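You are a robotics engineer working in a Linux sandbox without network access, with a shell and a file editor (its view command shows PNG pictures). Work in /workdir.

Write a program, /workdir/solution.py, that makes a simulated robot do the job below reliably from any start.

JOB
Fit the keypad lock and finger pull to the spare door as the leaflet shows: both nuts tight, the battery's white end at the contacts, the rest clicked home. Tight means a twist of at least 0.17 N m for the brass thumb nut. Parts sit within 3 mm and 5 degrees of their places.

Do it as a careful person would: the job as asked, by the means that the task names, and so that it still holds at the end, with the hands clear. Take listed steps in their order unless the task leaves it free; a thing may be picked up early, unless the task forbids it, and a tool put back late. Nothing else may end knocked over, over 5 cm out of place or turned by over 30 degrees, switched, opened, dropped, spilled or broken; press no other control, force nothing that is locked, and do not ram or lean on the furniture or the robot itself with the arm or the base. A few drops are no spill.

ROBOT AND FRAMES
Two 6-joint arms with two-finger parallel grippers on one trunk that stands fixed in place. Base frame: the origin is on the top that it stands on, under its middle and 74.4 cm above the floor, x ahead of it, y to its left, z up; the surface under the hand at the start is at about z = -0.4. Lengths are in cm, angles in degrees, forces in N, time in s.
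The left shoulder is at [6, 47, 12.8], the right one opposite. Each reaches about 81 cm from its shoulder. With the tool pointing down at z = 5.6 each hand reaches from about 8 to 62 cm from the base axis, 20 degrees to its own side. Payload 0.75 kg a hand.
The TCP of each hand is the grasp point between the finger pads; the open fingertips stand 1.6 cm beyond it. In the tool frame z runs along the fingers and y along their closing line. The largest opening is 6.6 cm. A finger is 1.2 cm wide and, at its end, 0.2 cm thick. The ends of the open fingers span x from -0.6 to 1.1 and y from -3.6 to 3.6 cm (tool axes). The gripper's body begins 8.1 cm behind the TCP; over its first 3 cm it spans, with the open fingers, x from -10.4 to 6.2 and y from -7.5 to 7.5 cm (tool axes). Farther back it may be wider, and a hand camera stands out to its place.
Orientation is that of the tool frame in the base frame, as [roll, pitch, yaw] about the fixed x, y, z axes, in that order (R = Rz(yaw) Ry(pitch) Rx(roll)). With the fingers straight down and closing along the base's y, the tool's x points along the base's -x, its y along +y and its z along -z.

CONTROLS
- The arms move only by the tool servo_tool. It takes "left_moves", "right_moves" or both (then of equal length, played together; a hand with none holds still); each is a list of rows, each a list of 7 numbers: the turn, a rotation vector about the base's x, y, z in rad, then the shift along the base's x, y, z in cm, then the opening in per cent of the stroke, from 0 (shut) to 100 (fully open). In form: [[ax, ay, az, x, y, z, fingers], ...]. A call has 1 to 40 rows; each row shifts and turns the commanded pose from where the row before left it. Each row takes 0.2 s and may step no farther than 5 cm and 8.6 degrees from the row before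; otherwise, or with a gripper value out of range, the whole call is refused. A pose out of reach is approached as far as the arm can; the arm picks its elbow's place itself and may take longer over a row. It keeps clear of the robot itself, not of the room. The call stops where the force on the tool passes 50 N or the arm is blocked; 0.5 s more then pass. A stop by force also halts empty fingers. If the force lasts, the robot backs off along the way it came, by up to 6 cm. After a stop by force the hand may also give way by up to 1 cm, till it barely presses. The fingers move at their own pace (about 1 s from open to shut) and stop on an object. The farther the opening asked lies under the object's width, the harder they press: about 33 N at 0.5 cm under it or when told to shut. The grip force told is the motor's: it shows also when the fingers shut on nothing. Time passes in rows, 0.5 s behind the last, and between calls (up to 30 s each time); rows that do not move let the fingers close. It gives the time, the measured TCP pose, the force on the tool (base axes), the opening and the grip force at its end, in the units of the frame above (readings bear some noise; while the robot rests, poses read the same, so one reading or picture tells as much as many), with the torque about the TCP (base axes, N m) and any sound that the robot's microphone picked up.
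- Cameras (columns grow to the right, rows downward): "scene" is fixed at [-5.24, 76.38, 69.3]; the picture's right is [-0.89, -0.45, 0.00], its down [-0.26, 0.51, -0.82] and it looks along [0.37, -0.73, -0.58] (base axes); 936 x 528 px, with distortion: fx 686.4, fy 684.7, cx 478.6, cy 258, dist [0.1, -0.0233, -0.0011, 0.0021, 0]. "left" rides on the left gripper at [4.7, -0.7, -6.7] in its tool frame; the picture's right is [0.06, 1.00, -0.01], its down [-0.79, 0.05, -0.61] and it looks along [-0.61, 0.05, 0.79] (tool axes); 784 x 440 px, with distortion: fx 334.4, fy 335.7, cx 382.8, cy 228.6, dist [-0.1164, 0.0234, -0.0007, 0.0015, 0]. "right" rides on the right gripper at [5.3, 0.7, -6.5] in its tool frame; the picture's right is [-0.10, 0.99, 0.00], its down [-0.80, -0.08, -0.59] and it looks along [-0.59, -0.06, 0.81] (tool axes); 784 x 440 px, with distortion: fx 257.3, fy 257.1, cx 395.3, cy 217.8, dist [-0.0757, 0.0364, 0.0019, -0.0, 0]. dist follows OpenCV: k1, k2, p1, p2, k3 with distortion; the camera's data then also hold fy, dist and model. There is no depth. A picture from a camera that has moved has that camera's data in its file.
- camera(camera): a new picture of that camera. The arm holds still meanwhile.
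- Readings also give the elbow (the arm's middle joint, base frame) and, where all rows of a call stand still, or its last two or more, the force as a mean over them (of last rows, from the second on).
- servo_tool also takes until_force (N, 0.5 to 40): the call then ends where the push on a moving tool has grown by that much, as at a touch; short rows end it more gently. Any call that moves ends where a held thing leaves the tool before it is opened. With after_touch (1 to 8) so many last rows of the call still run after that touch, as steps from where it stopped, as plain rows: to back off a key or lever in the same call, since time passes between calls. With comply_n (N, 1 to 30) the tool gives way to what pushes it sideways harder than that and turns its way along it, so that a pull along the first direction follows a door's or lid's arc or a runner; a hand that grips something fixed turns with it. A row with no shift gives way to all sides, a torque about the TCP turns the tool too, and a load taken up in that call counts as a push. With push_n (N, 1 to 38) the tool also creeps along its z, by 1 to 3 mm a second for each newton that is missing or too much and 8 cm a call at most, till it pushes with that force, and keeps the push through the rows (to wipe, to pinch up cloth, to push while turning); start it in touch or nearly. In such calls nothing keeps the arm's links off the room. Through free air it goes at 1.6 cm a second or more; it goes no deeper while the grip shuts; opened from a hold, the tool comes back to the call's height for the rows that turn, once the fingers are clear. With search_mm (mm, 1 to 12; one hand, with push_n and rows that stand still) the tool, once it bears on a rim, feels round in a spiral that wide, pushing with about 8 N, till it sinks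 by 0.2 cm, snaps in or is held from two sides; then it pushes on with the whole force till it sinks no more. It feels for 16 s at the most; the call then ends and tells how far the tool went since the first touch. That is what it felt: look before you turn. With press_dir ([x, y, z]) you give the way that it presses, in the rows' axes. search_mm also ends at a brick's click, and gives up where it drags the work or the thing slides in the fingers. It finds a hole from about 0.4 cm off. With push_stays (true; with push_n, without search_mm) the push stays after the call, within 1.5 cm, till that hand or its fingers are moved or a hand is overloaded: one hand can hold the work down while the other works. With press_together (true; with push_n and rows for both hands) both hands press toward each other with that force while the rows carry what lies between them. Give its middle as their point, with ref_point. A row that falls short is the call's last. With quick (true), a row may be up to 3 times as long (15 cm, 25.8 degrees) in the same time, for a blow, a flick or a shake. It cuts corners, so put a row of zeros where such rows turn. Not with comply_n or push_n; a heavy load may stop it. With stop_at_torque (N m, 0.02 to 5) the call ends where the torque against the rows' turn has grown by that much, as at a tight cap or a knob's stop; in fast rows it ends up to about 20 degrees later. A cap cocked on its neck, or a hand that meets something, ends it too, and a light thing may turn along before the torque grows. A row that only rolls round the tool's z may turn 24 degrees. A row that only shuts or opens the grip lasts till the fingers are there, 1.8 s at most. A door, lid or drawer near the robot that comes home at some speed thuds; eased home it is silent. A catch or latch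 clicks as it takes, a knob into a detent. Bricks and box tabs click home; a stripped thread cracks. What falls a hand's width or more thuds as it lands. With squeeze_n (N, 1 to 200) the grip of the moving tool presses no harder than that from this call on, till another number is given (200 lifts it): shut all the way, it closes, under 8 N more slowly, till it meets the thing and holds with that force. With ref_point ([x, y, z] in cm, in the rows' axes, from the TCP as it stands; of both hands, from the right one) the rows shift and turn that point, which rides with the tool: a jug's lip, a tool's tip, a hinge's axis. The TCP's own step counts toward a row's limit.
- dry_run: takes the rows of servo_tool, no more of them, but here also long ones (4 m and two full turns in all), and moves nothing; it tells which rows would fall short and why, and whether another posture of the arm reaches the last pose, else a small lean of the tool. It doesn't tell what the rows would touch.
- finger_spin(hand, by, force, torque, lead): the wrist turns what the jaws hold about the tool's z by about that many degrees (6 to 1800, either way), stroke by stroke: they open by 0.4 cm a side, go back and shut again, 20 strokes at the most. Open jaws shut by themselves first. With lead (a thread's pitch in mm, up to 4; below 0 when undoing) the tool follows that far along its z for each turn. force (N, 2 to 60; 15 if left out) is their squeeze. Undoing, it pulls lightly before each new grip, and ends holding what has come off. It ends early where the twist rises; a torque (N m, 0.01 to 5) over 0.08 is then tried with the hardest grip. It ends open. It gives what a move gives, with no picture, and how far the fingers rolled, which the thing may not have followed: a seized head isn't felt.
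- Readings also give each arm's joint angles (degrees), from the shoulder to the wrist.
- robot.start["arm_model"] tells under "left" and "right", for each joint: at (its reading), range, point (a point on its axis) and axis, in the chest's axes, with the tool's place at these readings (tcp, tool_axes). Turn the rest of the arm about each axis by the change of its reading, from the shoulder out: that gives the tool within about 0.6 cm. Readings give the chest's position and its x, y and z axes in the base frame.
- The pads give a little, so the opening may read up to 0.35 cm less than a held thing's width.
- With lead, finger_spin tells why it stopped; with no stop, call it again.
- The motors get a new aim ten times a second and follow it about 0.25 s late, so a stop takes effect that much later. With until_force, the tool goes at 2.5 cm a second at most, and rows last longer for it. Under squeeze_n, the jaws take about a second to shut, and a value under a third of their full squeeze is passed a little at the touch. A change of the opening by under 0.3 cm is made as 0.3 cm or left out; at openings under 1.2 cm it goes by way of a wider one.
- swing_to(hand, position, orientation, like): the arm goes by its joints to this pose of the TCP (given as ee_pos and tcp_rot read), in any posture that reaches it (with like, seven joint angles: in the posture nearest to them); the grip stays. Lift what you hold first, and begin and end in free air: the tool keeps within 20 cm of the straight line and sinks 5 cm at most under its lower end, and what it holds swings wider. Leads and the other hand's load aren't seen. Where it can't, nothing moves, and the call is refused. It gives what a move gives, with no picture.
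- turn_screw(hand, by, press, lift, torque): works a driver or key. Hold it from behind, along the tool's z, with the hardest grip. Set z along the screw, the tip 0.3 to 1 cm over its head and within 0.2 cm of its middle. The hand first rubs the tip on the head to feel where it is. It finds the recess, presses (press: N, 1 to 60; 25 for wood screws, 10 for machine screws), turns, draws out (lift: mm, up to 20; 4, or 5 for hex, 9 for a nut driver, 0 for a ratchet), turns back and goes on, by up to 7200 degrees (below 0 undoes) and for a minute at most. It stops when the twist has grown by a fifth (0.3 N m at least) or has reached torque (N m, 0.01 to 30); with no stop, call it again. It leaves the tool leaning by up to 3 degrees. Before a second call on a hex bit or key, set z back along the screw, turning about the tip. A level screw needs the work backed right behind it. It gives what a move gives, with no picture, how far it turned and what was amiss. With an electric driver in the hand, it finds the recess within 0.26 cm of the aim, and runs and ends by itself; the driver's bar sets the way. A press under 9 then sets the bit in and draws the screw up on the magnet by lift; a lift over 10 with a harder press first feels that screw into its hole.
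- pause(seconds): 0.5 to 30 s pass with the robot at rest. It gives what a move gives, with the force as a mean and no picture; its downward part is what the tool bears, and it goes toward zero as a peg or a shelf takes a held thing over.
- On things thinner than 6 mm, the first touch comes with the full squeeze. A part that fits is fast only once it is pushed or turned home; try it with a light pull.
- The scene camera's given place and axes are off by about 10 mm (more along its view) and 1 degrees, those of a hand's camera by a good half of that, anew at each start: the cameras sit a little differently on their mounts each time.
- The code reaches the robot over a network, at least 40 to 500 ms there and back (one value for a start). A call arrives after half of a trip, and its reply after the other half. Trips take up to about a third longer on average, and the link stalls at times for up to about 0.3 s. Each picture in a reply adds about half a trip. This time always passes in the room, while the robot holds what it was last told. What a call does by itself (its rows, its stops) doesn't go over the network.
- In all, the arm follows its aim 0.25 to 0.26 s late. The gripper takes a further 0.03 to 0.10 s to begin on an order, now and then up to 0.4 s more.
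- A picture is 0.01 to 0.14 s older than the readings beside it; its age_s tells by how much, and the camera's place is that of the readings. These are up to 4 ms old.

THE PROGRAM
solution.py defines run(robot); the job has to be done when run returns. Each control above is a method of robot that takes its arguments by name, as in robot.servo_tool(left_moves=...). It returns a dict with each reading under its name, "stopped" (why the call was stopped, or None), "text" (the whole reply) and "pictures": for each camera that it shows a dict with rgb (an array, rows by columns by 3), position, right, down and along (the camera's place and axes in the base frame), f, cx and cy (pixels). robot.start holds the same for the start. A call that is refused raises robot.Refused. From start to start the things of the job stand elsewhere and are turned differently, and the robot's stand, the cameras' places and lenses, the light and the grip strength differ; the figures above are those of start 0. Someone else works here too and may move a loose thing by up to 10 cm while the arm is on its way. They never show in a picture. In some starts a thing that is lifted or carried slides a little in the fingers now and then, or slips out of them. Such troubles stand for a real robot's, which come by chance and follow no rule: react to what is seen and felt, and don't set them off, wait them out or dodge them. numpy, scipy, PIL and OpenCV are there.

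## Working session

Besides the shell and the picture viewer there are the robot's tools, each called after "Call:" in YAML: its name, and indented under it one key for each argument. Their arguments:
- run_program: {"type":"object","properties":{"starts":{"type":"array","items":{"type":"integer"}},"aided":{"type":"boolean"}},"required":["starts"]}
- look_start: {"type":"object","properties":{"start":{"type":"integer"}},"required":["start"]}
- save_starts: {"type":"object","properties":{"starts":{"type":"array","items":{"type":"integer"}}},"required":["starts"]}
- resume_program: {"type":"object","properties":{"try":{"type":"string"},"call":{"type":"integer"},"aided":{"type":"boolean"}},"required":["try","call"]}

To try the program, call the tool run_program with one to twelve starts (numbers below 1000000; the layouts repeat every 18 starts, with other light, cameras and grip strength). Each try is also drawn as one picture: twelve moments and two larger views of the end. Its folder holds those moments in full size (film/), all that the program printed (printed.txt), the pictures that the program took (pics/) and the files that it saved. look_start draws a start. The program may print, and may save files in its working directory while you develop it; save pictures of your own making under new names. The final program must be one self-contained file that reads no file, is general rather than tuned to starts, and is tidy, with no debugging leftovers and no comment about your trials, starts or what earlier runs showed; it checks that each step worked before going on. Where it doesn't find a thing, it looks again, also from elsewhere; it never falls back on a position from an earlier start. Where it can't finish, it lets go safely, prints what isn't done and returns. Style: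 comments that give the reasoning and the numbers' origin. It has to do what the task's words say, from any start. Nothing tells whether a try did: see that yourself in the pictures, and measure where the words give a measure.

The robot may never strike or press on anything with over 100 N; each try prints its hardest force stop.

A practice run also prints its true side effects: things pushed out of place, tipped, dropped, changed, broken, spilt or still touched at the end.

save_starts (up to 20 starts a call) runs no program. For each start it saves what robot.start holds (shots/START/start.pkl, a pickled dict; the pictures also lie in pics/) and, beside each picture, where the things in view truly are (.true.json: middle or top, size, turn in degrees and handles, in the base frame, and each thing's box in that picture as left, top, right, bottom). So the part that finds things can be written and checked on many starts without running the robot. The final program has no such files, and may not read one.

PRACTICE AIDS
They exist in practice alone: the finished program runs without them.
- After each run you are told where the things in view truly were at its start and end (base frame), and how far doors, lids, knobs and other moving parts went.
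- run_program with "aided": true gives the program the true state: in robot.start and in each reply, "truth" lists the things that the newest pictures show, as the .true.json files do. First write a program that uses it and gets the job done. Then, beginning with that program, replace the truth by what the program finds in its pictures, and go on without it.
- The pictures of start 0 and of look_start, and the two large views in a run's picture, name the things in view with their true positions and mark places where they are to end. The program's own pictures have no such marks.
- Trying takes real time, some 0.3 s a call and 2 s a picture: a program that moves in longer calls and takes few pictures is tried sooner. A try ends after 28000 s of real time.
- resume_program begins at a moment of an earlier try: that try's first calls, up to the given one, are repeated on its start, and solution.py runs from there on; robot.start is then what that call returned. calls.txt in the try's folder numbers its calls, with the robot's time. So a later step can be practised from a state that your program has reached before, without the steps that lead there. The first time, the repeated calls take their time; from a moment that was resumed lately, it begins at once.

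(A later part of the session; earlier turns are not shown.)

Call:
run_program:
  starts: [115,116,117,118,119,120,121,122,123,124,125,126]

```text
start 115: the program ran to its end; ended at 1604 s after 869 calls; force stops 1, the hardest at 50 N; side effects: none; picture: runs/041_start115/film.png
truly, at the start (base frame, cm): lock plate middle [38.8, 14.2, 2.2], turned 41.0 degrees; blue finger pull middle [33.0, -32.0, 1.0], turned -144.0 degrees; brass thumb nut middle [4.6, -19.3, 0.7], turned -79.0 degrees; brass thumb nut middle [14.9, -33.7, 0.7], turned 77.0 degrees; green block battery middle [25.8, -41.9, 0.9], turned -27.0 degrees; keypad cover middle [33.3, 36.1, 1.6], turned -39.0 degrees; silver lock knob middle [46.3, 30.9, 1.3], turned 122.0 degrees; red master key middle [41.8, -43.0, 2.7], turned 92.0 degrees; keypad lock leaflet middle [65.1, 17.3, 13.2], turned -90.0 degrees; key stand middle [41.8, -43.0, 0.9], turned -88.0 degrees
truly, at the end (base frame, cm): lock plate middle [35.9, 3.1, 6.0], turned -92.0 degrees; blue finger pull middle [35.5, -4.4, 3.3], turned -92.0 degrees; keypad cover middle [35.9, 3.1, 5.7], turned -92.0 degrees; silver lock knob middle [32.5, 3.2, 8.5], turned 88.0 degrees; red master key middle [32.5, 3.2, 10.6], turned 88.0 degrees; key stand middle [41.2, -43.0, 0.9], turned -87.0 degrees
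Trying again: the battery is not under the hand.
The lock and the pull are fitted.

start 116: the program ran to its end; ended at 2314 s after 1369 calls; force stops 0; side effects: none; picture: runs/041_start116/film.png
truly, at the start (base frame, cm): lock plate middle [39.3, 25.0, 2.2], turned -101.0 degrees; blue finger pull middle [32.2, -25.1, 1.0], turned -91.0 degrees; brass thumb nut middle [2.2, -17.8, 0.7], turned 104.0 degrees; brass thumb nut middle [14.0, -25.9, 0.7], turned 22.0 degrees; green block battery middle [11.7, -15.0, 0.8], turned 0.0 degrees; keypad cover middle [19.9, 30.3, 1.5], turned -35.0 degrees; silver lock knob middle [51.0, 33.6, 1.2], turned 10.0 degrees; red master key middle [32.5, -40.7, 2.6], turned 91.0 degrees; key stand middle [32.5, -40.7, 0.9], turned -94.0 degrees; keypad lock leaflet middle [70.5, 13.5, 13.6], turned -97.0 degrees
truly, at the end (base frame, cm): lock plate middle [37.7, 8.7, 6.0], turned -97.0 degrees; blue finger pull middle [36.8, 1.3, 3.3], turned -97.0 degrees; keypad cover middle [37.7, 8.7, 5.6], turned -97.0 degrees; silver lock knob middle [34.4, 9.1, 8.4], turned -96.0 degrees; red master key middle [34.4, 9.1, 10.5], turned 83.0 degrees; key stand middle [33.1, -40.8, 0.9], turned -93.0 degrees
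Trying again: the finger pull does not go into its seat.
Trying again: the finger pull does not go into its seat.
The lock and the pull are fitted.

start 117: the program ran to its end; ended at 1880 s after 1044 calls; force stops 0; side effects: none; picture: runs/041_start117/film.png
truly, at the start (base frame, cm): lock plate middle [36.9, 7.3, 2.2], turned 155.0 degrees; blue finger pull middle [40.6, -43.1, 1.0], turned 153.0 degrees; brass thumb nut middle [58.1, 14.5, 0.7], turned -59.0 degrees; brass thumb nut middle [9.2, -26.3, 0.7], turned 114.0 degrees; green block battery middle [29.3, -29.1, 0.9], turned -30.0 degrees; keypad cover middle [27.9, 27.4, 1.5], turned -103.0 degrees; silver lock knob middle [19.2, -46.7, 1.2], turned 23.0 degrees; red master key middle [29.1, -40.3, 2.6], turned 121.0 degrees; key stand middle [29.1, -40.3, 0.9], turned -61.0 degrees
truly, at the end (base frame, cm): lock plate middle [39.1, 2.5, 6.0], turned -98.0 degrees; blue finger pull middle [37.9, -4.9, 3.3], turned 82.0 degrees; keypad cover middle [39.1, 2.5, 5.6], turned -98.0 degrees; silver lock knob middle [35.7, 3.0, 8.5], turned 81.0 degrees; red master key middle [35.7, 2.9, 10.6], turned -99.0 degrees; key stand middle [28.5, -40.6, 0.9], turned -61.0 degrees
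Trying again: the left arm was stopped: out of reach.
Trying again: the left arm was stopped: out of reach.
Trying again: the left arm was stopped: out of reach.
Trying again: the left arm was stopped: stopped in row 12 (left hand): the arm was blocked; the commanded pose is now the measured one.
Trying again: the left arm was stopped: stopped in row 12 (left hand): the arm was blocked; the commanded pose is now the measured one.
Trying again: the left arm was stopped: out of reach.
Trying again: the left arm was stopped: out of reach.
Trying again: the left arm was stopped: stopped in row 12 (left hand): the arm was blocked; the commanded pose is now the measured one.
Trying again: the left arm was stopped: out of reach.
Trying again: the left arm was stopped: stopped in row 12 (left hand): the arm was blocked; the commanded pose is now the measured one.
The lock and the pull are fitted.

start 118: the program ran to its end; ended at 1606 s after 921 calls; force stops 0; side effects: none; picture: runs/041_start118/film.png
truly, at the start (base frame, cm): lock plate middle [27.5, 20.3, 1.5], turned -132.0 degrees; blue finger pull middle [39.8, -27.7, 0.3], turned 129.0 degrees; brass thumb nut middle [15.1, -14.8, 0.0], turned 157.0 degrees; brass thumb nut middle [27.2, -29.5, 0.0], turned -110.0 degrees; green block battery middle [42.1, 18.5, 0.2], turned 0.0 degrees; keypad cover middle [24.7, 33.6, 0.8], turned 79.0 degrees; silver lock knob middle [16.2, -0.2, 0.5], turned 119.0 degrees; red master key middle [34.1, -38.6, 1.9], turned 107.0 degrees; keypad lock leaflet middle [62.2, 19.4, 12.5], turned -72.0 degrees; key stand middle [34.1, -38.6, 0.2], turned -73.0 degrees
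truly, at the end (base frame, cm): lock plate middle [36.7, 8.2, 5.3], turned -87.0 degrees; blue finger pull middle [37.0, 0.8, 2.6], turned 93.0 degrees; keypad cover middle [36.7, 8.2, 4.9], turned -87.0 degrees; silver lock knob middle [33.3, 8.1, 7.8], turned 93.0 degrees; red master key middle [33.4, 8.1, 9.9], turned 93.0 degrees; key stand middle [33.9, -38.7, 0.2], turned -73.0 degrees; keypad lock leaflet middle [62.2, 19.4, 12.5], turned -72.0 degrees
The lock and the pull are fitted.

start 119: the program ran to its end; ended at 1907 s after 1165 calls; force stops 0; side effects: none; picture: runs/041_start119/film.png
truly, at the start (base frame, cm): lock plate middle [27.4, 23.8, 1.9], turned -117.0 degrees; blue finger pull middle [30.9, -26.3, 0.7], turned -53.0 degrees; brass thumb nut middle [21.8, -34.9, 0.4], turned -30.0 degrees; brass thumb nut middle [16.8, -36.7, 0.4], turned 158.0 degrees; green block battery middle [47.9, 22.1, 0.6], turned 99.0 degrees; keypad cover middle [42.6, 31.4, 1.3], turned -105.0 degrees; silver lock knob middle [10.3, -17.2, 1.0], turned -107.0 degrees; red master key middle [35.3, -39.4, 2.4], turned 109.0 degrees; key stand middle [35.3, -39.4, 0.6], turned -65.0 degrees; keypad lock leaflet middle [68.0, 24.0, 12.4], turned -91.0 degrees
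truly, at the end (base frame, cm): lock plate middle [37.0, 8.2, 5.7], turned -90.0 degrees; blue finger pull middle [37.0, 0.7, 3.0], turned 90.0 degrees; keypad cover middle [37.0, 8.2, 5.4], turned -90.0 degrees; silver lock knob middle [33.6, 8.2, 8.2], turned -90.0 degrees; red master key middle [33.6, 8.2, 10.3], turned 90.0 degrees; key stand middle [35.3, -39.5, 0.6], turned -66.0 degrees
Trying again: the finger pull is no longer where it was.
Trying again: the thumb nut is not under the hand.
Trying again: the thumb nut is no longer where it was.
The lock and the pull are fitted.

start 120: the program ran to its end; ended at 1851 s after 1086 calls; force stops 0; side effects: none; picture: runs/041_start120/film.png
truly, at the start (base frame, cm): lock plate middle [33.6, 28.5, 1.4], turned 11.0 degrees; blue finger pull middle [51.1, -24.3, 0.2], turned 56.0 degrees; brass thumb nut middle [9.7, -13.9, -0.1], turned 50.0 degrees; brass thumb nut middle [35.7, -26.8, -0.1], turned 147.0 degrees; green block battery middle [33.9, -16.7, 0.1], turned -23.0 degrees; keypad cover middle [40.5, 51.6, 0.7], turned -62.0 degrees; silver lock knob middle [45.8, 32.6, 0.4], turned 163.0 degrees; red master key middle [23.4, -32.1, 1.8], turned 132.0 degrees; keypad lock leaflet middle [65.5, 16.6, 13.4], turned -87.0 degrees; key stand middle [23.4, -32.1, 0.1], turned -48.0 degrees
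truly, at the end (base frame, cm): lock plate middle [36.1, 17.6, 5.2], turned -85.0 degrees; blue finger pull middle [36.7, 10.2, 2.5], turned -85.0 degrees; keypad cover middle [36.1, 17.6, 4.8], turned -85.0 degrees; silver lock knob middle [32.7, 17.3, 7.7], turned 94.0 degrees; red master key middle [32.7, 17.4, 9.8], turned 94.0 degrees; key stand middle [23.3, -31.9, 0.1], turned -48.0 degrees
Trying again: the lock plate is not under the hand.
The lock and the pull are fitted.

start 121: the program ran to its end; ended at 1803 s after 1044 calls; force stops 0; side effects: none; picture: runs/041_start121/film.png
truly, at the start (base frame, cm): lock plate middle [35.0, 24.1, 1.6], turned 22.0 degrees; blue finger pull middle [40.4, -38.3, 0.4], turned 22.0 degrees; brass thumb nut middle [20.2, -19.4, 0.1], turned 154.0 degrees; brass thumb nut middle [35.5, -31.2, 0.1], turned 25.0 degrees; green block battery middle [36.2, -22.7, 0.2], turned 166.0 degrees; keypad cover middle [43.2, 44.0, 0.9], turned -147.0 degrees; silver lock knob middle [53.6, 23.1, 0.6], turned -125.0 degrees; red master key middle [26.8, -40.6, 2.0], turned 72.0 degrees; key stand middle [26.8, -40.6, 0.3], turned -108.0 degrees; keypad lock leaflet middle [72.2, 10.0, 13.3], turned -99.0 degrees
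truly, at the end (base frame, cm): lock plate middle [41.3, 10.4, 5.4], turned -97.0 degrees; blue finger pull middle [40.2, 3.0, 2.7], turned -97.0 degrees; keypad cover middle [41.3, 10.4, 5.0], turned -97.0 degrees; silver lock knob middle [37.9, 10.8, 7.8], turned -97.0 degrees; red master key middle [37.9, 10.8, 9.9], turned 82.0 degrees; key stand middle [26.9, -40.5, 0.3], turned -108.0 degrees
The lock and the pull are fitted.

start 122: the program ran to its end; ended at 1757 s after 1021 calls; force stops 0; side effects: none; picture: runs/041_start122/film.png
truly, at the start (base frame, cm): lock plate middle [37.9, 25.7, 2.1], turned 152.0 degrees; blue finger pull middle [37.7, -27.4, 0.9], turned -32.0 degrees; brass thumb nut middle [29.7, -38.5, 0.6], turned -154.0 degrees; brass thumb nut middle [16.1, -27.0, 0.6], turned 180.0 degrees; green block battery middle [26.6, -26.9, 0.8], turned -171.0 degrees; keypad cover middle [17.0, 33.3, 1.5], turned 95.0 degrees; silver lock knob middle [47.5, 25.4, 1.2], turned -78.0 degrees; red master key middle [42.8, -40.7, 2.6], turned 46.0 degrees; key stand middle [42.8, -40.7, 0.8], turned -134.0 degrees; keypad lock leaflet middle [69.3, 18.9, 13.7], turned -91.0 degrees
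truly, at the end (base frame, cm): lock plate middle [37.8, 14.1, 5.9], turned -92.0 degrees; blue finger pull middle [37.5, 6.6, 3.2], turned 88.0 degrees; keypad cover middle [37.8, 14.1, 5.6], turned -92.0 degrees; silver lock knob middle [34.4, 14.2, 8.4], turned -92.0 degrees; red master key middle [34.4, 14.2, 10.5], turned 88.0 degrees; key stand middle [42.8, -40.6, 0.8], turned -134.0 degrees
The lock and the pull are fitted.

start 123: the program ran to its end; ended at 1708 s after 1034 calls; force stops 0; side effects: none; picture: runs/041_start123/film.png
truly, at the start (base frame, cm): lock plate middle [45.9, 44.1, 1.5], turned 177.0 degrees; blue finger pull middle [35.7, -27.6, 0.3], turned 76.0 degrees; brass thumb nut middle [13.7, -16.3, 0.0], turned 178.0 degrees; brass thumb nut middle [48.4, 27.4, 0.0], turned 25.0 degrees; green block battery middle [33.7, -36.6, 0.2], turned -154.0 degrees; keypad cover middle [36.8, 17.3, 0.9], turned -90.0 degrees; silver lock knob middle [38.5, -40.2, 0.6], turned 146.0 degrees; red master key middle [44.2, -44.1, 2.0], turned 120.0 degrees; key stand middle [44.2, -44.1, 0.2], turned -60.0 degrees; keypad lock leaflet middle [67.3, 9.9, 12.7], turned -89.0 degrees
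truly, at the end (base frame, cm): lock plate middle [38.1, 7.7, 5.3], turned -92.0 degrees; blue finger pull middle [37.9, 0.2, 2.6], turned 89.0 degrees; keypad cover middle [38.1, 7.7, 5.0], turned -92.0 degrees; silver lock knob middle [34.7, 7.8, 7.8], turned -92.0 degrees; red master key middle [34.8, 7.8, 9.9], turned 87.0 degrees; key stand middle [44.3, -44.1, 0.2], turned -60.0 degrees
Trying again: the thumb nut is not under the hand.
The lock and the pull are fitted.

start 124: the program ran to its end; ended at 515 s after 201 calls; force stops 0; side effects: none; picture: runs/041_start124/film.png
truly, at the start (base frame, cm): lock plate middle [39.1, 8.9, 2.0], turned -90.0 degrees; blue finger pull middle [57.4, -24.5, 0.8], turned -56.0 degrees; brass thumb nut middle [22.4, -17.3, 0.5], turned 134.0 degrees; brass thumb nut middle [23.8, -24.5, 0.5], turned -62.0 degrees; green block battery middle [49.4, 32.7, 0.7], turned 123.0 degrees; keypad cover middle [34.2, 33.5, 1.4], turned 110.0 degrees; silver lock knob middle [22.6, -35.3, 1.1], turned -129.0 degrees; red master key middle [38.7, -32.0, 2.5], turned 125.0 degrees; key stand middle [38.7, -32.0, 0.7], turned -55.0 degrees; keypad lock leaflet middle [67.0, 25.4, 12.7], turned -90.0 degrees
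truly, at the end (base frame, cm): lock plate middle [39.1, 8.9, 2.0], turned -90.0 degrees; blue finger pull middle [57.4, -24.5, 0.8], turned -56.0 degrees; brass thumb nut middle [22.4, -17.3, 0.5], turned 134.0 degrees; brass thumb nut middle [23.8, -24.5, 0.5], turned -62.0 degrees; green block battery middle [49.4, 32.7, 0.7], turned 123.0 degrees; keypad cover middle [34.2, 33.5, 1.4], turned 110.0 degrees; silver lock knob middle [22.6, -35.3, 1.1], turned -129.0 degrees; red master key middle [38.7, -32.0, 2.5], turned 125.0 degrees; key stand middle [38.7, -32.0, 0.7], turned -55.0 degrees
Stopping: the lock plate was not found.
Not done: finger pull, lock plate, near nut, far nut, battery, keypad cover, knob, key, key stand back in its place.

start 125: the program ran to its end; ended at 1114 s after 662 calls; force stops 0; side effects: none; picture: runs/041_start125/film.png
truly, at the start (base frame, cm): lock plate middle [20.5, 22.0, 2.2], turned -84.0 degrees; blue finger pull middle [49.2, -24.0, 1.0], turned 83.0 degrees; brass thumb nut middle [28.1, -29.1, 0.7], turned 39.0 degrees; brass thumb nut middle [21.4, -27.1, 0.7], turned -126.0 degrees; green block battery middle [33.3, 18.7, 0.9], turned -1.0 degrees; keypad cover middle [15.8, 35.2, 1.5], turned -63.0 degrees; silver lock knob middle [32.8, -25.0, 1.2], turned 148.0 degrees; red master key middle [41.8, -42.1, 2.6], turned 110.0 degrees; keypad lock leaflet middle [59.5, 28.0, 13.0], turned -75.0 degrees; key stand middle [41.8, -42.1, 0.9], turned -70.0 degrees
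truly, at the end (base frame, cm): lock plate middle [31.2, 9.4, 6.0], turned -76.0 degrees; blue finger pull middle [32.9, 2.2, 3.3], turned 104.0 degrees; brass thumb nut middle [28.1, -29.1, 0.7], turned 39.0 degrees; brass thumb nut middle [26.8, 9.9, 6.0], turned -99.0 degrees; green block battery middle [33.3, 18.7, 0.9], turned -1.0 degrees; keypad cover middle [15.8, 35.2, 1.5], turned -63.0 degrees; silver lock knob middle [32.8, -25.0, 1.2], turned 148.0 degrees; red master key middle [41.8, -42.1, 2.6], turned 110.0 degrees; key stand middle [41.8, -42.1, 0.9], turned -70.0 degrees; keypad lock leaflet middle [59.5, 28.0, 13.0], turned -75.0 degrees
Trying again: the thumb nut did not come tight.
Trying again: the thumb nut did not come tight.
Trying again: the thumb nut did not come tight.
Trying again: the thumb nut did not come tight.
Trying again: the thumb nut did not come tight.
Trying again: the thumb nut did not come tight.
Trying again: the thumb nut did not come tight.
Trying again: the thumb nut did not come tight.
Trying again: the thumb nut did not come tight.
Trying again: the thumb nut did not come tight.
Trying again: the thumb nut did not come tight.
Trying again: the thumb nut did not come tight.
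Stopping: the thumb nut did not come tight.
Not done: near nut, far nut, battery, keypad cover, knob, key, key stand back in its place.

start 126: the program ran to its end; ended at 1799 s after 948 calls; force stops 0; side effects: none; picture: runs/041_start126/film.png
truly, at the start (base frame, cm): lock plate middle [16.9, 31.3, 1.8], turned -61.0 degrees; blue finger pull middle [64.1, -20.5, 0.6], turned -114.0 degrees; brass thumb nut middle [43.7, -30.6, 0.3], turned -1.0 degrees; brass thumb nut middle [33.1, 27.3, 0.3], turned -107.0 degrees; green block battery middle [33.2, -35.2, 0.5], turned -122.0 degrees; keypad cover middle [2.9, 12.4, 1.2], turned 103.0 degrees; silver lock knob middle [21.4, -27.4, 0.9], turned -69.0 degrees; red master key middle [45.3, -37.5, 2.3], turned -72.0 degrees; keypad lock leaflet middle [58.6, 32.5, 13.1], turned -75.0 degrees; key stand middle [45.3, -37.5, 0.5], turned -67.0 degrees
truly, at the end (base frame, cm): lock plate middle [33.1, 8.6, 5.6], turned -76.0 degrees; blue finger pull middle [34.8, 1.2, 2.9], turned -76.0 degrees; keypad cover middle [33.1, 8.6, 5.3], turned -76.0 degrees; silver lock knob middle [29.8, 7.8, 8.1], turned -76.0 degrees; red master key middle [29.8, 7.8, 10.2], turned -76.0 degrees; key stand middle [45.3, -37.5, 0.5], turned -67.0 degrees; keypad lock leaflet middle [58.6, 32.5, 13.1], turned -75.0 degrees
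The lock and the pull are fitted.
```

```bash
cd /workdir; ls; ls runs | tail -30; ls runs/041_start125; wc -l src/*.py
```

```text
dev
pics
runs
shots
solution.py
src
start0
038_start105
038_start107
038_start108
038_start109
038_start111
038_start114
038_start99
039_start100
039_start101
039_start102
039_start103
039_start104
039_start105
039_start107
039_start94
039_start95
039_start99
040_start100
041_start115
041_start116
041_start117
041_start118
041_start119
041_start120
041_start121
041_start122
041_start123
041_start124
041_start125
041_start126
calls.txt
film
film.png
pics
printed.txt
solution.py
   164 src/a_geom.py
   320 src/b_shapes.py
   222 src/c_vision.py
   255 src/d_world.py
   235 src/e_motion.py
   211 src/f_plan.py
   473 src/g_hands.py
   413 src/h_job.py
  2293 total
```

```bash
cd /workdir; cat src/h_job.py
```

```text
# ------------------------------------------------------------------------------------------
# The job, in the leaflet's order.
# ------------------------------------------------------------------------------------------


class Seat(NamedTuple):
    """Where a part goes. Heights are those of the part above its final place."""
    parent: Spot
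    local: np.ndarray  # the part's final pose on the parent
    mouth: float  # the height at which a part that is off to one side is stopped
    clear: float  # the height from which it is free to move sideways
    rest: float = 0  # the height down to which the fingers can bring it
    thumb: tuple = None  # if it clicks home: a point on it where a fingertip may press

    @property
    def pose(self):
        return self.parent.pose @ self.local


PLAY = 0.08  # about half of what the lead-ins of the kit's parts take up
# The aims of successive tries, round where the seat is seen.
NUDGES = 0.13 * np.array([(0, 0), (0, 0), (1, 0), (-1, 0), (0, 1), (0, -1), (0, 0), (2, 0), (-2, 0)])
PUSHES = (10, 17, 24, 30, 35, 40)  # N; a catch takes 32 at most, and the arm stops at 50
SWING = 38 * DEG  # to each side; farther round, a finger meets the spindle or the contacts
TIGHT = 0.17  # N m, as the job asks


class Job(Hands):
    def __init__(self, robot):
        super().__init__(robot)
        self.stand_home = None  # where the key's stand belongs, while it is away from there
        self.tried = []  # the tool's poses in the grasps since a part was last left on its seat

    def attempt(self, step, *arguments):
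        """Does a step, and after a setback backs off and does it anew."""
        for tries in range(12):
            try:
                return step(*arguments)
            except Setback as setback:
                why = str(setback)
                print(f"Trying again: {why}.")
                LOG("  !!", why)  # dev
                self.back_off(keep=tries % 2 == 0)
        raise Impasse(why)

    def back_off(self, keep=False):
        """Lifts both hands clear. A part that is not to be kept in hand is set down on the door."""
        for arm in self.arms.values():
            try:
                arm.relax()
                if not arm.held and arm.width > arm.opening + 0.2:
                    self.let_go(arm)
                arm.rise(min(arm.tool[2, 3] + 4, self.world.bench.pose[2, 3] + 18), 0.5)
                if arm.held and not keep:
                    self.put(arm, *self.relay(arm))
            except Setback as why:
                print(f"While backing off, {why}.")
                LOG("  !!! backing off", why)  # dev

    def choose(self, spot, goals):
        """The spot, arm and grasp to take a thing with, and whether they bring it to a goal."""
        room, choices = Room(self.world, [spot] + self.mates(spot.shape)), []
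        in_stand = spot.shape is KEY and tilt_of(spot.pose) < 20 * DEG
        for arm, grasp in product(self.arms.values(), grasps(spot.shape, spot.pose)):
            cost = grasp_cost(room, arm.hand, spot.shape, spot.pose, grasp)
            if cost < np.inf:
                there = min(strain(arm.hand, at(z=4) @ T @ grasp.tool) for T in goals)
                direct = grasp.fits and there < np.inf
                detour = 20 if spot.parent is self.world.door else 7
                cost += there + grasp.cost if direct else detour
                tool = spot.pose @ grasp.tool
                cost += 3 * sum(miss(T, [1] * 3, 10 * DEG, tool) < 1 for T in self.tried)  # to vary it
                if direct or not in_stand:
                    choices.append((cost, arm, grasp, direct))
        for _, arm, grasp, direct in sorted(choices, key=lambda choice: choice[0])[:60]:
            slide = self.slide_for(arm, spot, grasp)
            if slide is not None and arm.can_reach(spot.pose @ grasp.tool):
                return spot, arm, grasp, direct
        if not in_stand:
            self.lose(spot, "cannot be got from where it lies")
        # The key cannot stand by itself, so it changes hands together with its stand.
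        return *self.choose(self.locate(STAND), [self.world.door.pose @ at(-12)])[:3], False

    def slide_for(self, arm, spot, grasp):
        """The way out from under the door; if need be, one that nudges other parts of the kit."""
        if spot.parent is self.world.door or spot.shape is KEY and tilt_of(spot.pose) < 1:
            return []
        for nudged in ([], self.loose(NUT, KNOB, BATTERY), self.loose(NUT, KNOB, BATTERY, COVER, PLATE)):
            room = Room(self.world, [spot] + self.mates(spot.shape) + nudged)
            slide = way_out(room, arm.hand, spot.shape, spot.pose, grasp)
            if slide is not None:
                return slide
        return None

    def relay(self, arm, most=80 * DEG):
        """A free place for the held thing, at best on the door where both arms reach: (parent, pose)."""
        world, room, choices = self.world, Room(self.world), []
        lying = righted(arm.held, arm.grip, most)
        points = place(lying, shape_points(arm.held))
        around = np.vstack([points + np.c_[unit(points[:, :2]), np.full(len(points), 0.8)],
                            np.c_[disc(7), np.full(24, 0.8)],
                            off_floor(place(lying @ inv(arm.grip), hand_points(arm.width)) - 2 * UP, 0)])
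        places = [(world.door, x, y) for x in (-14, -12, -10) for y in range(-16, 10, 2)]
        places += [(world.door, x, -10) for x in (-6, -3, 0)]
        places += [(world.bench, x, y * SIDE[arm.hand]) for x in (30, 35, 40) for y in range(24, 48, 4)]
        for (parent, x, y), turn in product(places, range(0, 360, 30)):
            local = at(x, y, 0, turn * DEG)
            T = parent.pose @ local @ lying
            cost = strain(arm.hand, at(z=3) @ T @ inv(arm.grip))
            cost += max(norm(T[:2, 3] - shoulder[:2]) for shoulder in SHOULDER.values()) / 2
            cost += 2 * T[0, 2] * (T[2, 2] < 0.5)  # a fallen thing's foot should point away
            if cost < np.inf and place(local, points)[:, 0].min() > -16.5 + 2.5 * (T[2, 2] < 0.99):
                cost += 200 * max(0, 0.3 - room.gap(place(parent.pose @ local, around)))
                choices.append((cost, parent, T))
        return min(choices, key=lambda choice: choice[0])[1:] if choices else self.relay(arm, 0.9 * most)

    def fetch(self, shape, goals):
        """Ends with the thing lifted, in a hand that can bring it to one of these poses."""
        for arm in self.arms.values():
            if arm.held is shape and arm.fits:
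                return arm
            if arm.held:
                self.put(arm, *self.relay(arm))
        for _ in range(8):
            spot, arm, grasp, arm.fits = self.choose(self.locate(shape), goals)
            LOG(" fetch", spot.shape.name, arm.hand, arm.fits, spot.pose[:3, 3], TW(grasp.tool @ DOWN))  # dev
            if self.pick_up(arm, spot, grasp):
                if arm.fits:
                    return arm
                self.put(arm, *self.relay(arm))
        raise Setback(f"the {shape.name} could not be brought within reach")

    def pick_up(self, arm, spot, grasp):
        """Lifts a thing. False if it turns out to lie otherwise, or was only dragged clear."""
        world, shape, was = self.world, spot.shape, spot.pose
        self.make_way_for(arm)
        arm.opening = STROKE
        view = self.lookout(arm, was @ grasp.tool, 7 + 0.65 * radius_of(shape))
        spot = self.spot_again(view, spot)
        room = Room(world, [spot] + self.mates(shape))
        slide = self.slide_for(arm, spot, grasp)
        if (miss(was, [1.5] * 3, 15 * DEG, spot.pose) > 1 or slide is None
                or grasp_cost(room, arm.hand, shape, spot.pose, grasp)
                > grasp_cost(room, arm.hand, shape, was, grasp) + 3):
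            return False
        self.tried.append(spot.pose @ grasp.tool)
        self.take(arm, spot, grasp)
        if shape is STAND and self.stand_home is None:
            self.stand_home = spot.level
        if slide and not self.draw_out(arm, spot, grasp, slide):
            return False
        arm.rise(arm.tool[2, 3] + 2, 0.5)
        return True

    def draw_out(self, arm, spot, grasp, slide):
        """Slides a thing over the bench. It is let go again if it sticks, or is only dragged."""
        start = arm.tool
        arm.send([arm.reading] + [forward(arm.hand, arm.joints(move @ start))[0] for move in slide])
        for twist in (6, -12, 6):  # the pull fills the gap under the door and may be wedged there
            rest = (slide[-1] @ start - arm.tool)[:3, 3]
            if grasp.width and norm(rest) > 1.2 and norm(arm.force) < 28:
                arm.turn(UP * twist * DEG, 0.6 * unit(rest))
                LOG("   worked", rest, arm.force)  # dev
        LOG("   slid", len(slide) / 2, TW(inv(slide[-1] @ start) @ arm.tool), arm.force)  # dev
        gone, planned = (norm((end - start)[:3, 3]) for end in (arm.tool, slide[-1] @ start))
        if grasp.width and gone > planned - 1.2:
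            return True
        dragged = arm.tool @ inv(start) @ spot.level
        lying = at(*dragged[:2, 3], spot.level[2, 3], yaw_of(dragged)) @ spot.tilt
        self.note(spot.shape, spot.parent, lying)
        arm.relax()
        self.let_go(arm, grasp.opening - arm.width)
        return False

    def fit(self, shape, seat):
        """Brings a part to its seat, presses it home if it clicks, and sees that it sits there."""
        LOG("==", shape.name)  # dev
        last = self.world.lost.get(shape)
        if self.tried and last is not None and norm((last - seat.pose)[:2, 3]) < 5:
            # The part may have dropped into its seat, or the seat has pulled it from the fingers.
            del self.world.lost[shape]
            with suppress(Setback):
                return self.secure(self.nearer_arm(last[:3, 3]), shape, seat)
        turns = np.arange(0, 359, shape.period / DEG) if shape.period else (0, 180, -25, 25, 155, 205)
        seats = [seat._replace(local=seat.local @ at(yaw=turn * DEG)) for turn in turns]
        arm = self.fetch(shape, [each.pose for each in seats])
        seat = min(seats, key=lambda each: strain(arm.hand, at(z=4) @ each.pose @ inv(arm.grip))
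                   + 3 * abs(each.local[0, 1]))
        self.world.clicked = False
        self.lower_into(arm, seat)
        if seat.thumb and not seat.rest:
            self.push_home(arm, arm.grip[:3, 3])
        arm.relax()
        self.let_go(arm)
        return self.secure(arm, shape, seat)

    def secure(self, arm, shape, seat):
        """Checks a part that was left on its seat; if it has yet to click, a fingertip presses it."""
        world, self.tried = self.world, []
        for presses_left in (3, 2, 1, 0):
            spot = self.inspect(arm, shape, seat)
            if world.clicked or not seat.thumb:
                world.clicked = False
                return spot
            if not presses_left:
                self.lose(self.fitted.pop(), "does not click home")
            arm = self.attempt(self.press_on, spot.pose @ at(*seat.thumb))
            world.remove(self.fitted.pop())

    def lower_into(self, arm, seat):
        """Lowers the held part lightly, time and again, until it passes the mouth of its seat."""
        def offset():
            return (inv(seat.pose) @ arm.tool @ arm.grip)[:3, 3]

        def peck(aim):
            hover = seat.pose @ at(*aim, seat.clear + 0.45)
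            turn = np.minimum(2 * DEG, np.array([1, 0.15, PLAY]) / radius_of(arm.held))

            def miss_of(tool):
                return miss(hover, [PLAY, PLAY, 0.3], turn, tool @ arm.grip)

            for _ in range(3):
                arm.settle(hover @ inv(arm.grip), miss_of, 4)
                self.look(arm)
                if miss_of(arm.tool) < 1.4:
                    break
            above = offset()
            LOG("   above", aim, TW(inv(seat.pose) @ arm.tool @ arm.grip), arm.force)  # dev
            arm.sink(above[2] - seat.mouth, seat.mouth - seat.rest + 0.1)
            strays.append(np.clip(offset() - above, -0.15, 0.15)[:2])
            self.look(arm)
            if deep < offset()[2] < seat.mouth - 0.15:  # it has started in, and the fit is tight
                arm.press(arm.grip[:3, 3], [[0, 0, -force] for force in (12, 15, 18, 18, 18)])
                self.look(arm)
            LOG("   down", TW(inv(seat.pose) @ arm.tool @ arm.grip), arm.force, TRUTH(arm.held, arm.tool @ arm.grip))  # dev

        def lift():
            arm.relax()
            arm.shift([0, 0, seat.clear + 1.2 - offset()[2]], 0.3)

        self.travel(arm, at(z=seat.clear + 2.5) @ seat.pose @ inv(arm.grip))
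        self.look(arm)
        # Going down, the hand strays about 0.7 mm from its shoulder; each try tells how far here.
        strays = [-0.07 * unit(place(inv(seat.pose), SHOULDER[arm.hand])[:2])]
        deep = seat.rest + 0.3 * (seat.mouth - seat.rest) + 0.15 * bool(seat.thumb)
        for tries, nudge in enumerate(NUDGES):
            if tries % 4 == 1 and radius_of(arm.held) < 3:
                # A small part's distance from the camera is seen poorly. Set down beside the mouth,
                # it is at a known height, and so at a known place on its line of sight.
                peck([0, 0.7])
                sight = (arm.tool @ (arm.grip - self.world.mounts[arm.hand]))[:3, 3]
                error = sight / sight[2] * np.clip(seat.mouth - offset()[2], -0.4, 0.4)
                mend = at(*error @ arm.tool[:3, :3])
                arm.grip, arm.first_grip = mend @ arm.grip, mend @ arm.first_grip
                deep = seat.mouth - 0.24
                LOG("   gauge", error)  # dev
                lift()
            peck(nudge - np.mean(strays, axis=0))
            if self.world.clicked or offset()[2] < deep and norm(offset()[:2]) < 0.45:
                return
            lift()
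        raise Setback(f"the {arm.held.name} does not go into its seat")

    def push_home(self, arm, point):
        """Presses ever harder on this point of the tool, until the catch is heard."""
        for force in PUSHES:
            if (self.world.clicked or norm(arm.force) > 41
                    or arm.press(point, [[0, 0, 4 - force]] + [[0, 0, -force]] * 4)):
                break
        LOG("   pushed", arm.force, self.world.clicked)  # dev

    def reach_onto(self, T, opening, swing=0):
        """Brings a hand's fingertips down to T, leaning outward only as far as its reach asks."""
        choices = []
        for arm, turn, lean in product(self.arms.values(), (0, np.pi), range(0, 15, 2)):
            axis = unit(np.cross(T[:3, 3] - SHOULDER[arm.hand], UP))
            tool = (pose(rot(axis * lean * DEG) @ T[:3, :3], T[:3, 3]) @ at(yaw=turn) @ DOWN
                    @ at(-PAD_X, 0, -TIP))
            cost = max(strain(arm.hand, tool @ at(z=-2.2, yaw=side * swing)) for side in (-1, 1))
            # A sagging arm has less length than the model, and settling needs a little to spare.
            farther = at(*0.5 * np.cross(UP, axis)) @ tool @ at(z=-2.2)
            cost += lean + 100 * (self.world.joints(arm.hand, farther) is None)
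            choices.append((cost, arm, tool))
        _, arm, tool = min(choices, key=lambda choice: choice[0])
        self.make_way_for(arm)
        arm.set_fingers(opening)
        self.travel(arm, tool @ at(z=-4))
        hover = tool @ at(z=-2.2)
        arm.settle(hover, partial(miss, hover, [0.2, 0.15, 0.4], 2 * DEG), 5)
        arm.shift(tool[:3, 2] * (inv(arm.tool) @ tool)[2, 3], 0.35)
        return arm, tool

    def press_on(self, T):
        arm, _ = self.reach_onto(at(z=-0.2) @ T, 0)
        self.push_home(arm, [TIP_X, 0, TIP])
        arm.relax()
        arm.rise(arm.tool[2, 3] + 4, 0.5)
        return arm

    def inspect(self, arm, shape, seat):
        """Measures a part on its seat from two sides. One that does not sit there is sought anew."""
        world = self.world
        expected = seat.pose @ at(z=seat.rest if shape is NUT else 0)
        spot = world.add(shape, seat.parent, expected, (0.1, 0.1, 0.2, 0.03))
        self.fitted.append(spot)
        self.make_way_for(arm)
        tool = at(*spot.pose[:2, 3], spot.pose[2, 3] + shape.face, yaw_of(arm.tool @ DOWN)) @ DOWN
        arm.opening = STROKE
        views = [self.lookout(arm, tool @ at(yaw=turn * DEG * SIDE[arm.hand]), distance)
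                 for distance, turn in ((7, 0), (10, 45))]
        share = max(world.sight(view, spot).share for view in views)
        LOG("  seated", shape.name, share, spot.value - spot.guess, TRUTH(shape, spot.pose))  # dev
        if not world.clicked and (share < 0.6 or norm((spot.value - spot.guess)[:3]) > 0.5):
            self.lose(self.fitted.pop())
        return spot

    def tighten(self, nut):
        """Runs a nut down in short strokes with a light grip, then draws it tight with a hard one."""
        opening = 4.2  # a finger that brushed the nut on the way back would undo the stroke
        tips = nut.parent.pose @ at(*nut.value[:2], Plate.TOP + 0.65)
        arm, tool = self.reach_onto(tips, opening, SWING)
        axis = arm.reading[:3, 2]  # one for all strokes, or the aim would come to lean
        frictions, back, stiff, tight = [], SWING, False, False
        for stroke in range(60):
            # The joints creep with every stroke, so the way back also brings the hand into line.
            drift = place(tool, [PAD_X, 0, 0]) - place(arm.tool, [PAD_X / 2, 0, 0])
            start = -back / 4 if stiff else -back
            arm.turn(axis * (start - yaw_of(inv(tool) @ arm.tool)), 0.25 * drift * (abs(drift) > 0.1))
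            frictions.append(abs(arm.twist))
            arm.set_fingers(0, squeeze_n=200 if stiff else 16)
            if abs(arm.width - 2.4) > 0.3:  # a finger has caught on the spindle or the contacts
                back -= 7 * DEG
            elif stiff:
                stiff, tight = False, self.draw_tight(arm, axis, np.median(frictions))
            else:
                arm.turn(axis * (SWING - yaw_of(inv(tool) @ arm.tool)), stop_at_torque=0.5)
                # The thread takes some 29 strokes; after that the pads may be slipping unfelt.
                stiff = arm.twist > np.median(frictions) + 0.08 or stroke > 31
            if stroke % 12 == 0 or stiff: LOG("   stroke", stroke, TW(inv(tool) @ arm.tool), arm.force, arm.width, arm.twist)  # dev
            if tight or back < 0:
                break
            arm.set_fingers(opening, squeeze_n=200)
        arm.set_fingers(opening, squeeze_n=200)
        self.let_go(arm, 0)
        if not tight:
            raise Setback("the thumb nut did not come tight")

    def draw_tight(self, arm, axis, friction):
        """Keeps the wrist wound up against the nut. True if that takes the torque that is asked.

        The pads creep, so part of the twist is gone by the time that it is read: each step winds
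        up by as much as has proved needed to keep one and a half times the torque.
        """
        twists, wind = [0] * 6, TIGHT
        for step in range(40):
            arm.turn(axis * wind * 100 / STIFFNESS[5])
            twists.append(arm.twist - friction)
            wind = np.clip(wind + 0.4 * (1.5 * TIGHT - twists[-1]), 0.02, 0.6)
            lasting = np.mean(twists[-6:])
            if lasting > TIGHT + 0.035 or step > 12 and lasting < 0.1:  # tight, or still turning
                break
        LOG("   twist", np.array(twists[6:]), friction, wind)  # dev
        return lasting > TIGHT + 0.035  # over twice the noise of that mean

    def return_stand(self):
        if self.stand_home is not None:
            LOG("== return stand")  # dev
            self.put(self.fetch(STAND, [self.stand_home]), self.world.bench, self.stand_home)
            self.stand_home = None

    def assemble(self):
        """Does the leaflet's steps, and yields after each."""
        self.attempt(self.survey)
        for shape in KIT:  # nothing is begun while a part is missing
            self.attempt(self.locate, shape)
        door = self.world.door
        fit = partial(self.attempt, self.fit)
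        # The fingertips meet the door before the pull is down, so it is pressed in afterwards.
        yield fit(PULL, Seat(door, at(z=-1.55), 1.55, 1.55, 0.6, thumb=(0, 0, 0.45)))
        plate = fit(PLATE, Seat(door, at(0, Door.LOCK_Y), Door.STUD_TOP, Door.STUD_TOP))
        yield plate
        for x in (-Door.STUD_X, Door.STUD_X):
            # A nut drops over the stud's plain tip and rests on the thread, 0.6 cm up.
            nut = fit(NUT, Seat(plate, at(x, 0, Plate.TOP), 1.2, 1.2, 0.6))
            yield self.attempt(self.tighten, nut)
        yield fit(BATTERY, Seat(plate, at(Plate.FRAME_X, 0, Plate.TOP), 0.6, 0.7, thumb=(0, 0, 1.75)))
        yield fit(COVER, Seat(plate, at(z=0.3), 0.7, 1.5, thumb=(-1, 0, Cover.TOP)))
        knob = fit(KNOB, Seat(plate, at(Plate.SPINDLE_X, 0, 3.35), 1.05, 1.05, thumb=(0, 0.6, 2.5)))
        yield knob
        yield fit(KEY, Seat(knob, at(z=1.45), 1.05, 1.2, thumb=(0, 0, 3.85)))
        yield self.attempt(self.return_stand)


STEPS = ("finger pull", "lock plate", "near nut", "far nut", "battery", "keypad cover", "knob", "key",
         "key stand back in its place")


def run(robot):
    job, done = Job(robot), 0
    try:
        for _ in job.assemble():
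            done += 1
    except (Impasse, robot.Refused) as why:
        print(f"Stopping: {why}.")
        LOG("  !!!! stop", why)  # dev
    try:
        job.back_off()
        for arm in job.arms.values():
            job.park(arm)
    except (Setback, Impasse, robot.Refused) as why:
        print(f"The hands could not be parked: {why}.")
    undone = ", ".join(STEPS[done:])
    print(f"Not done: {undone}." if undone else "The lock and the pull are fitted.")
```

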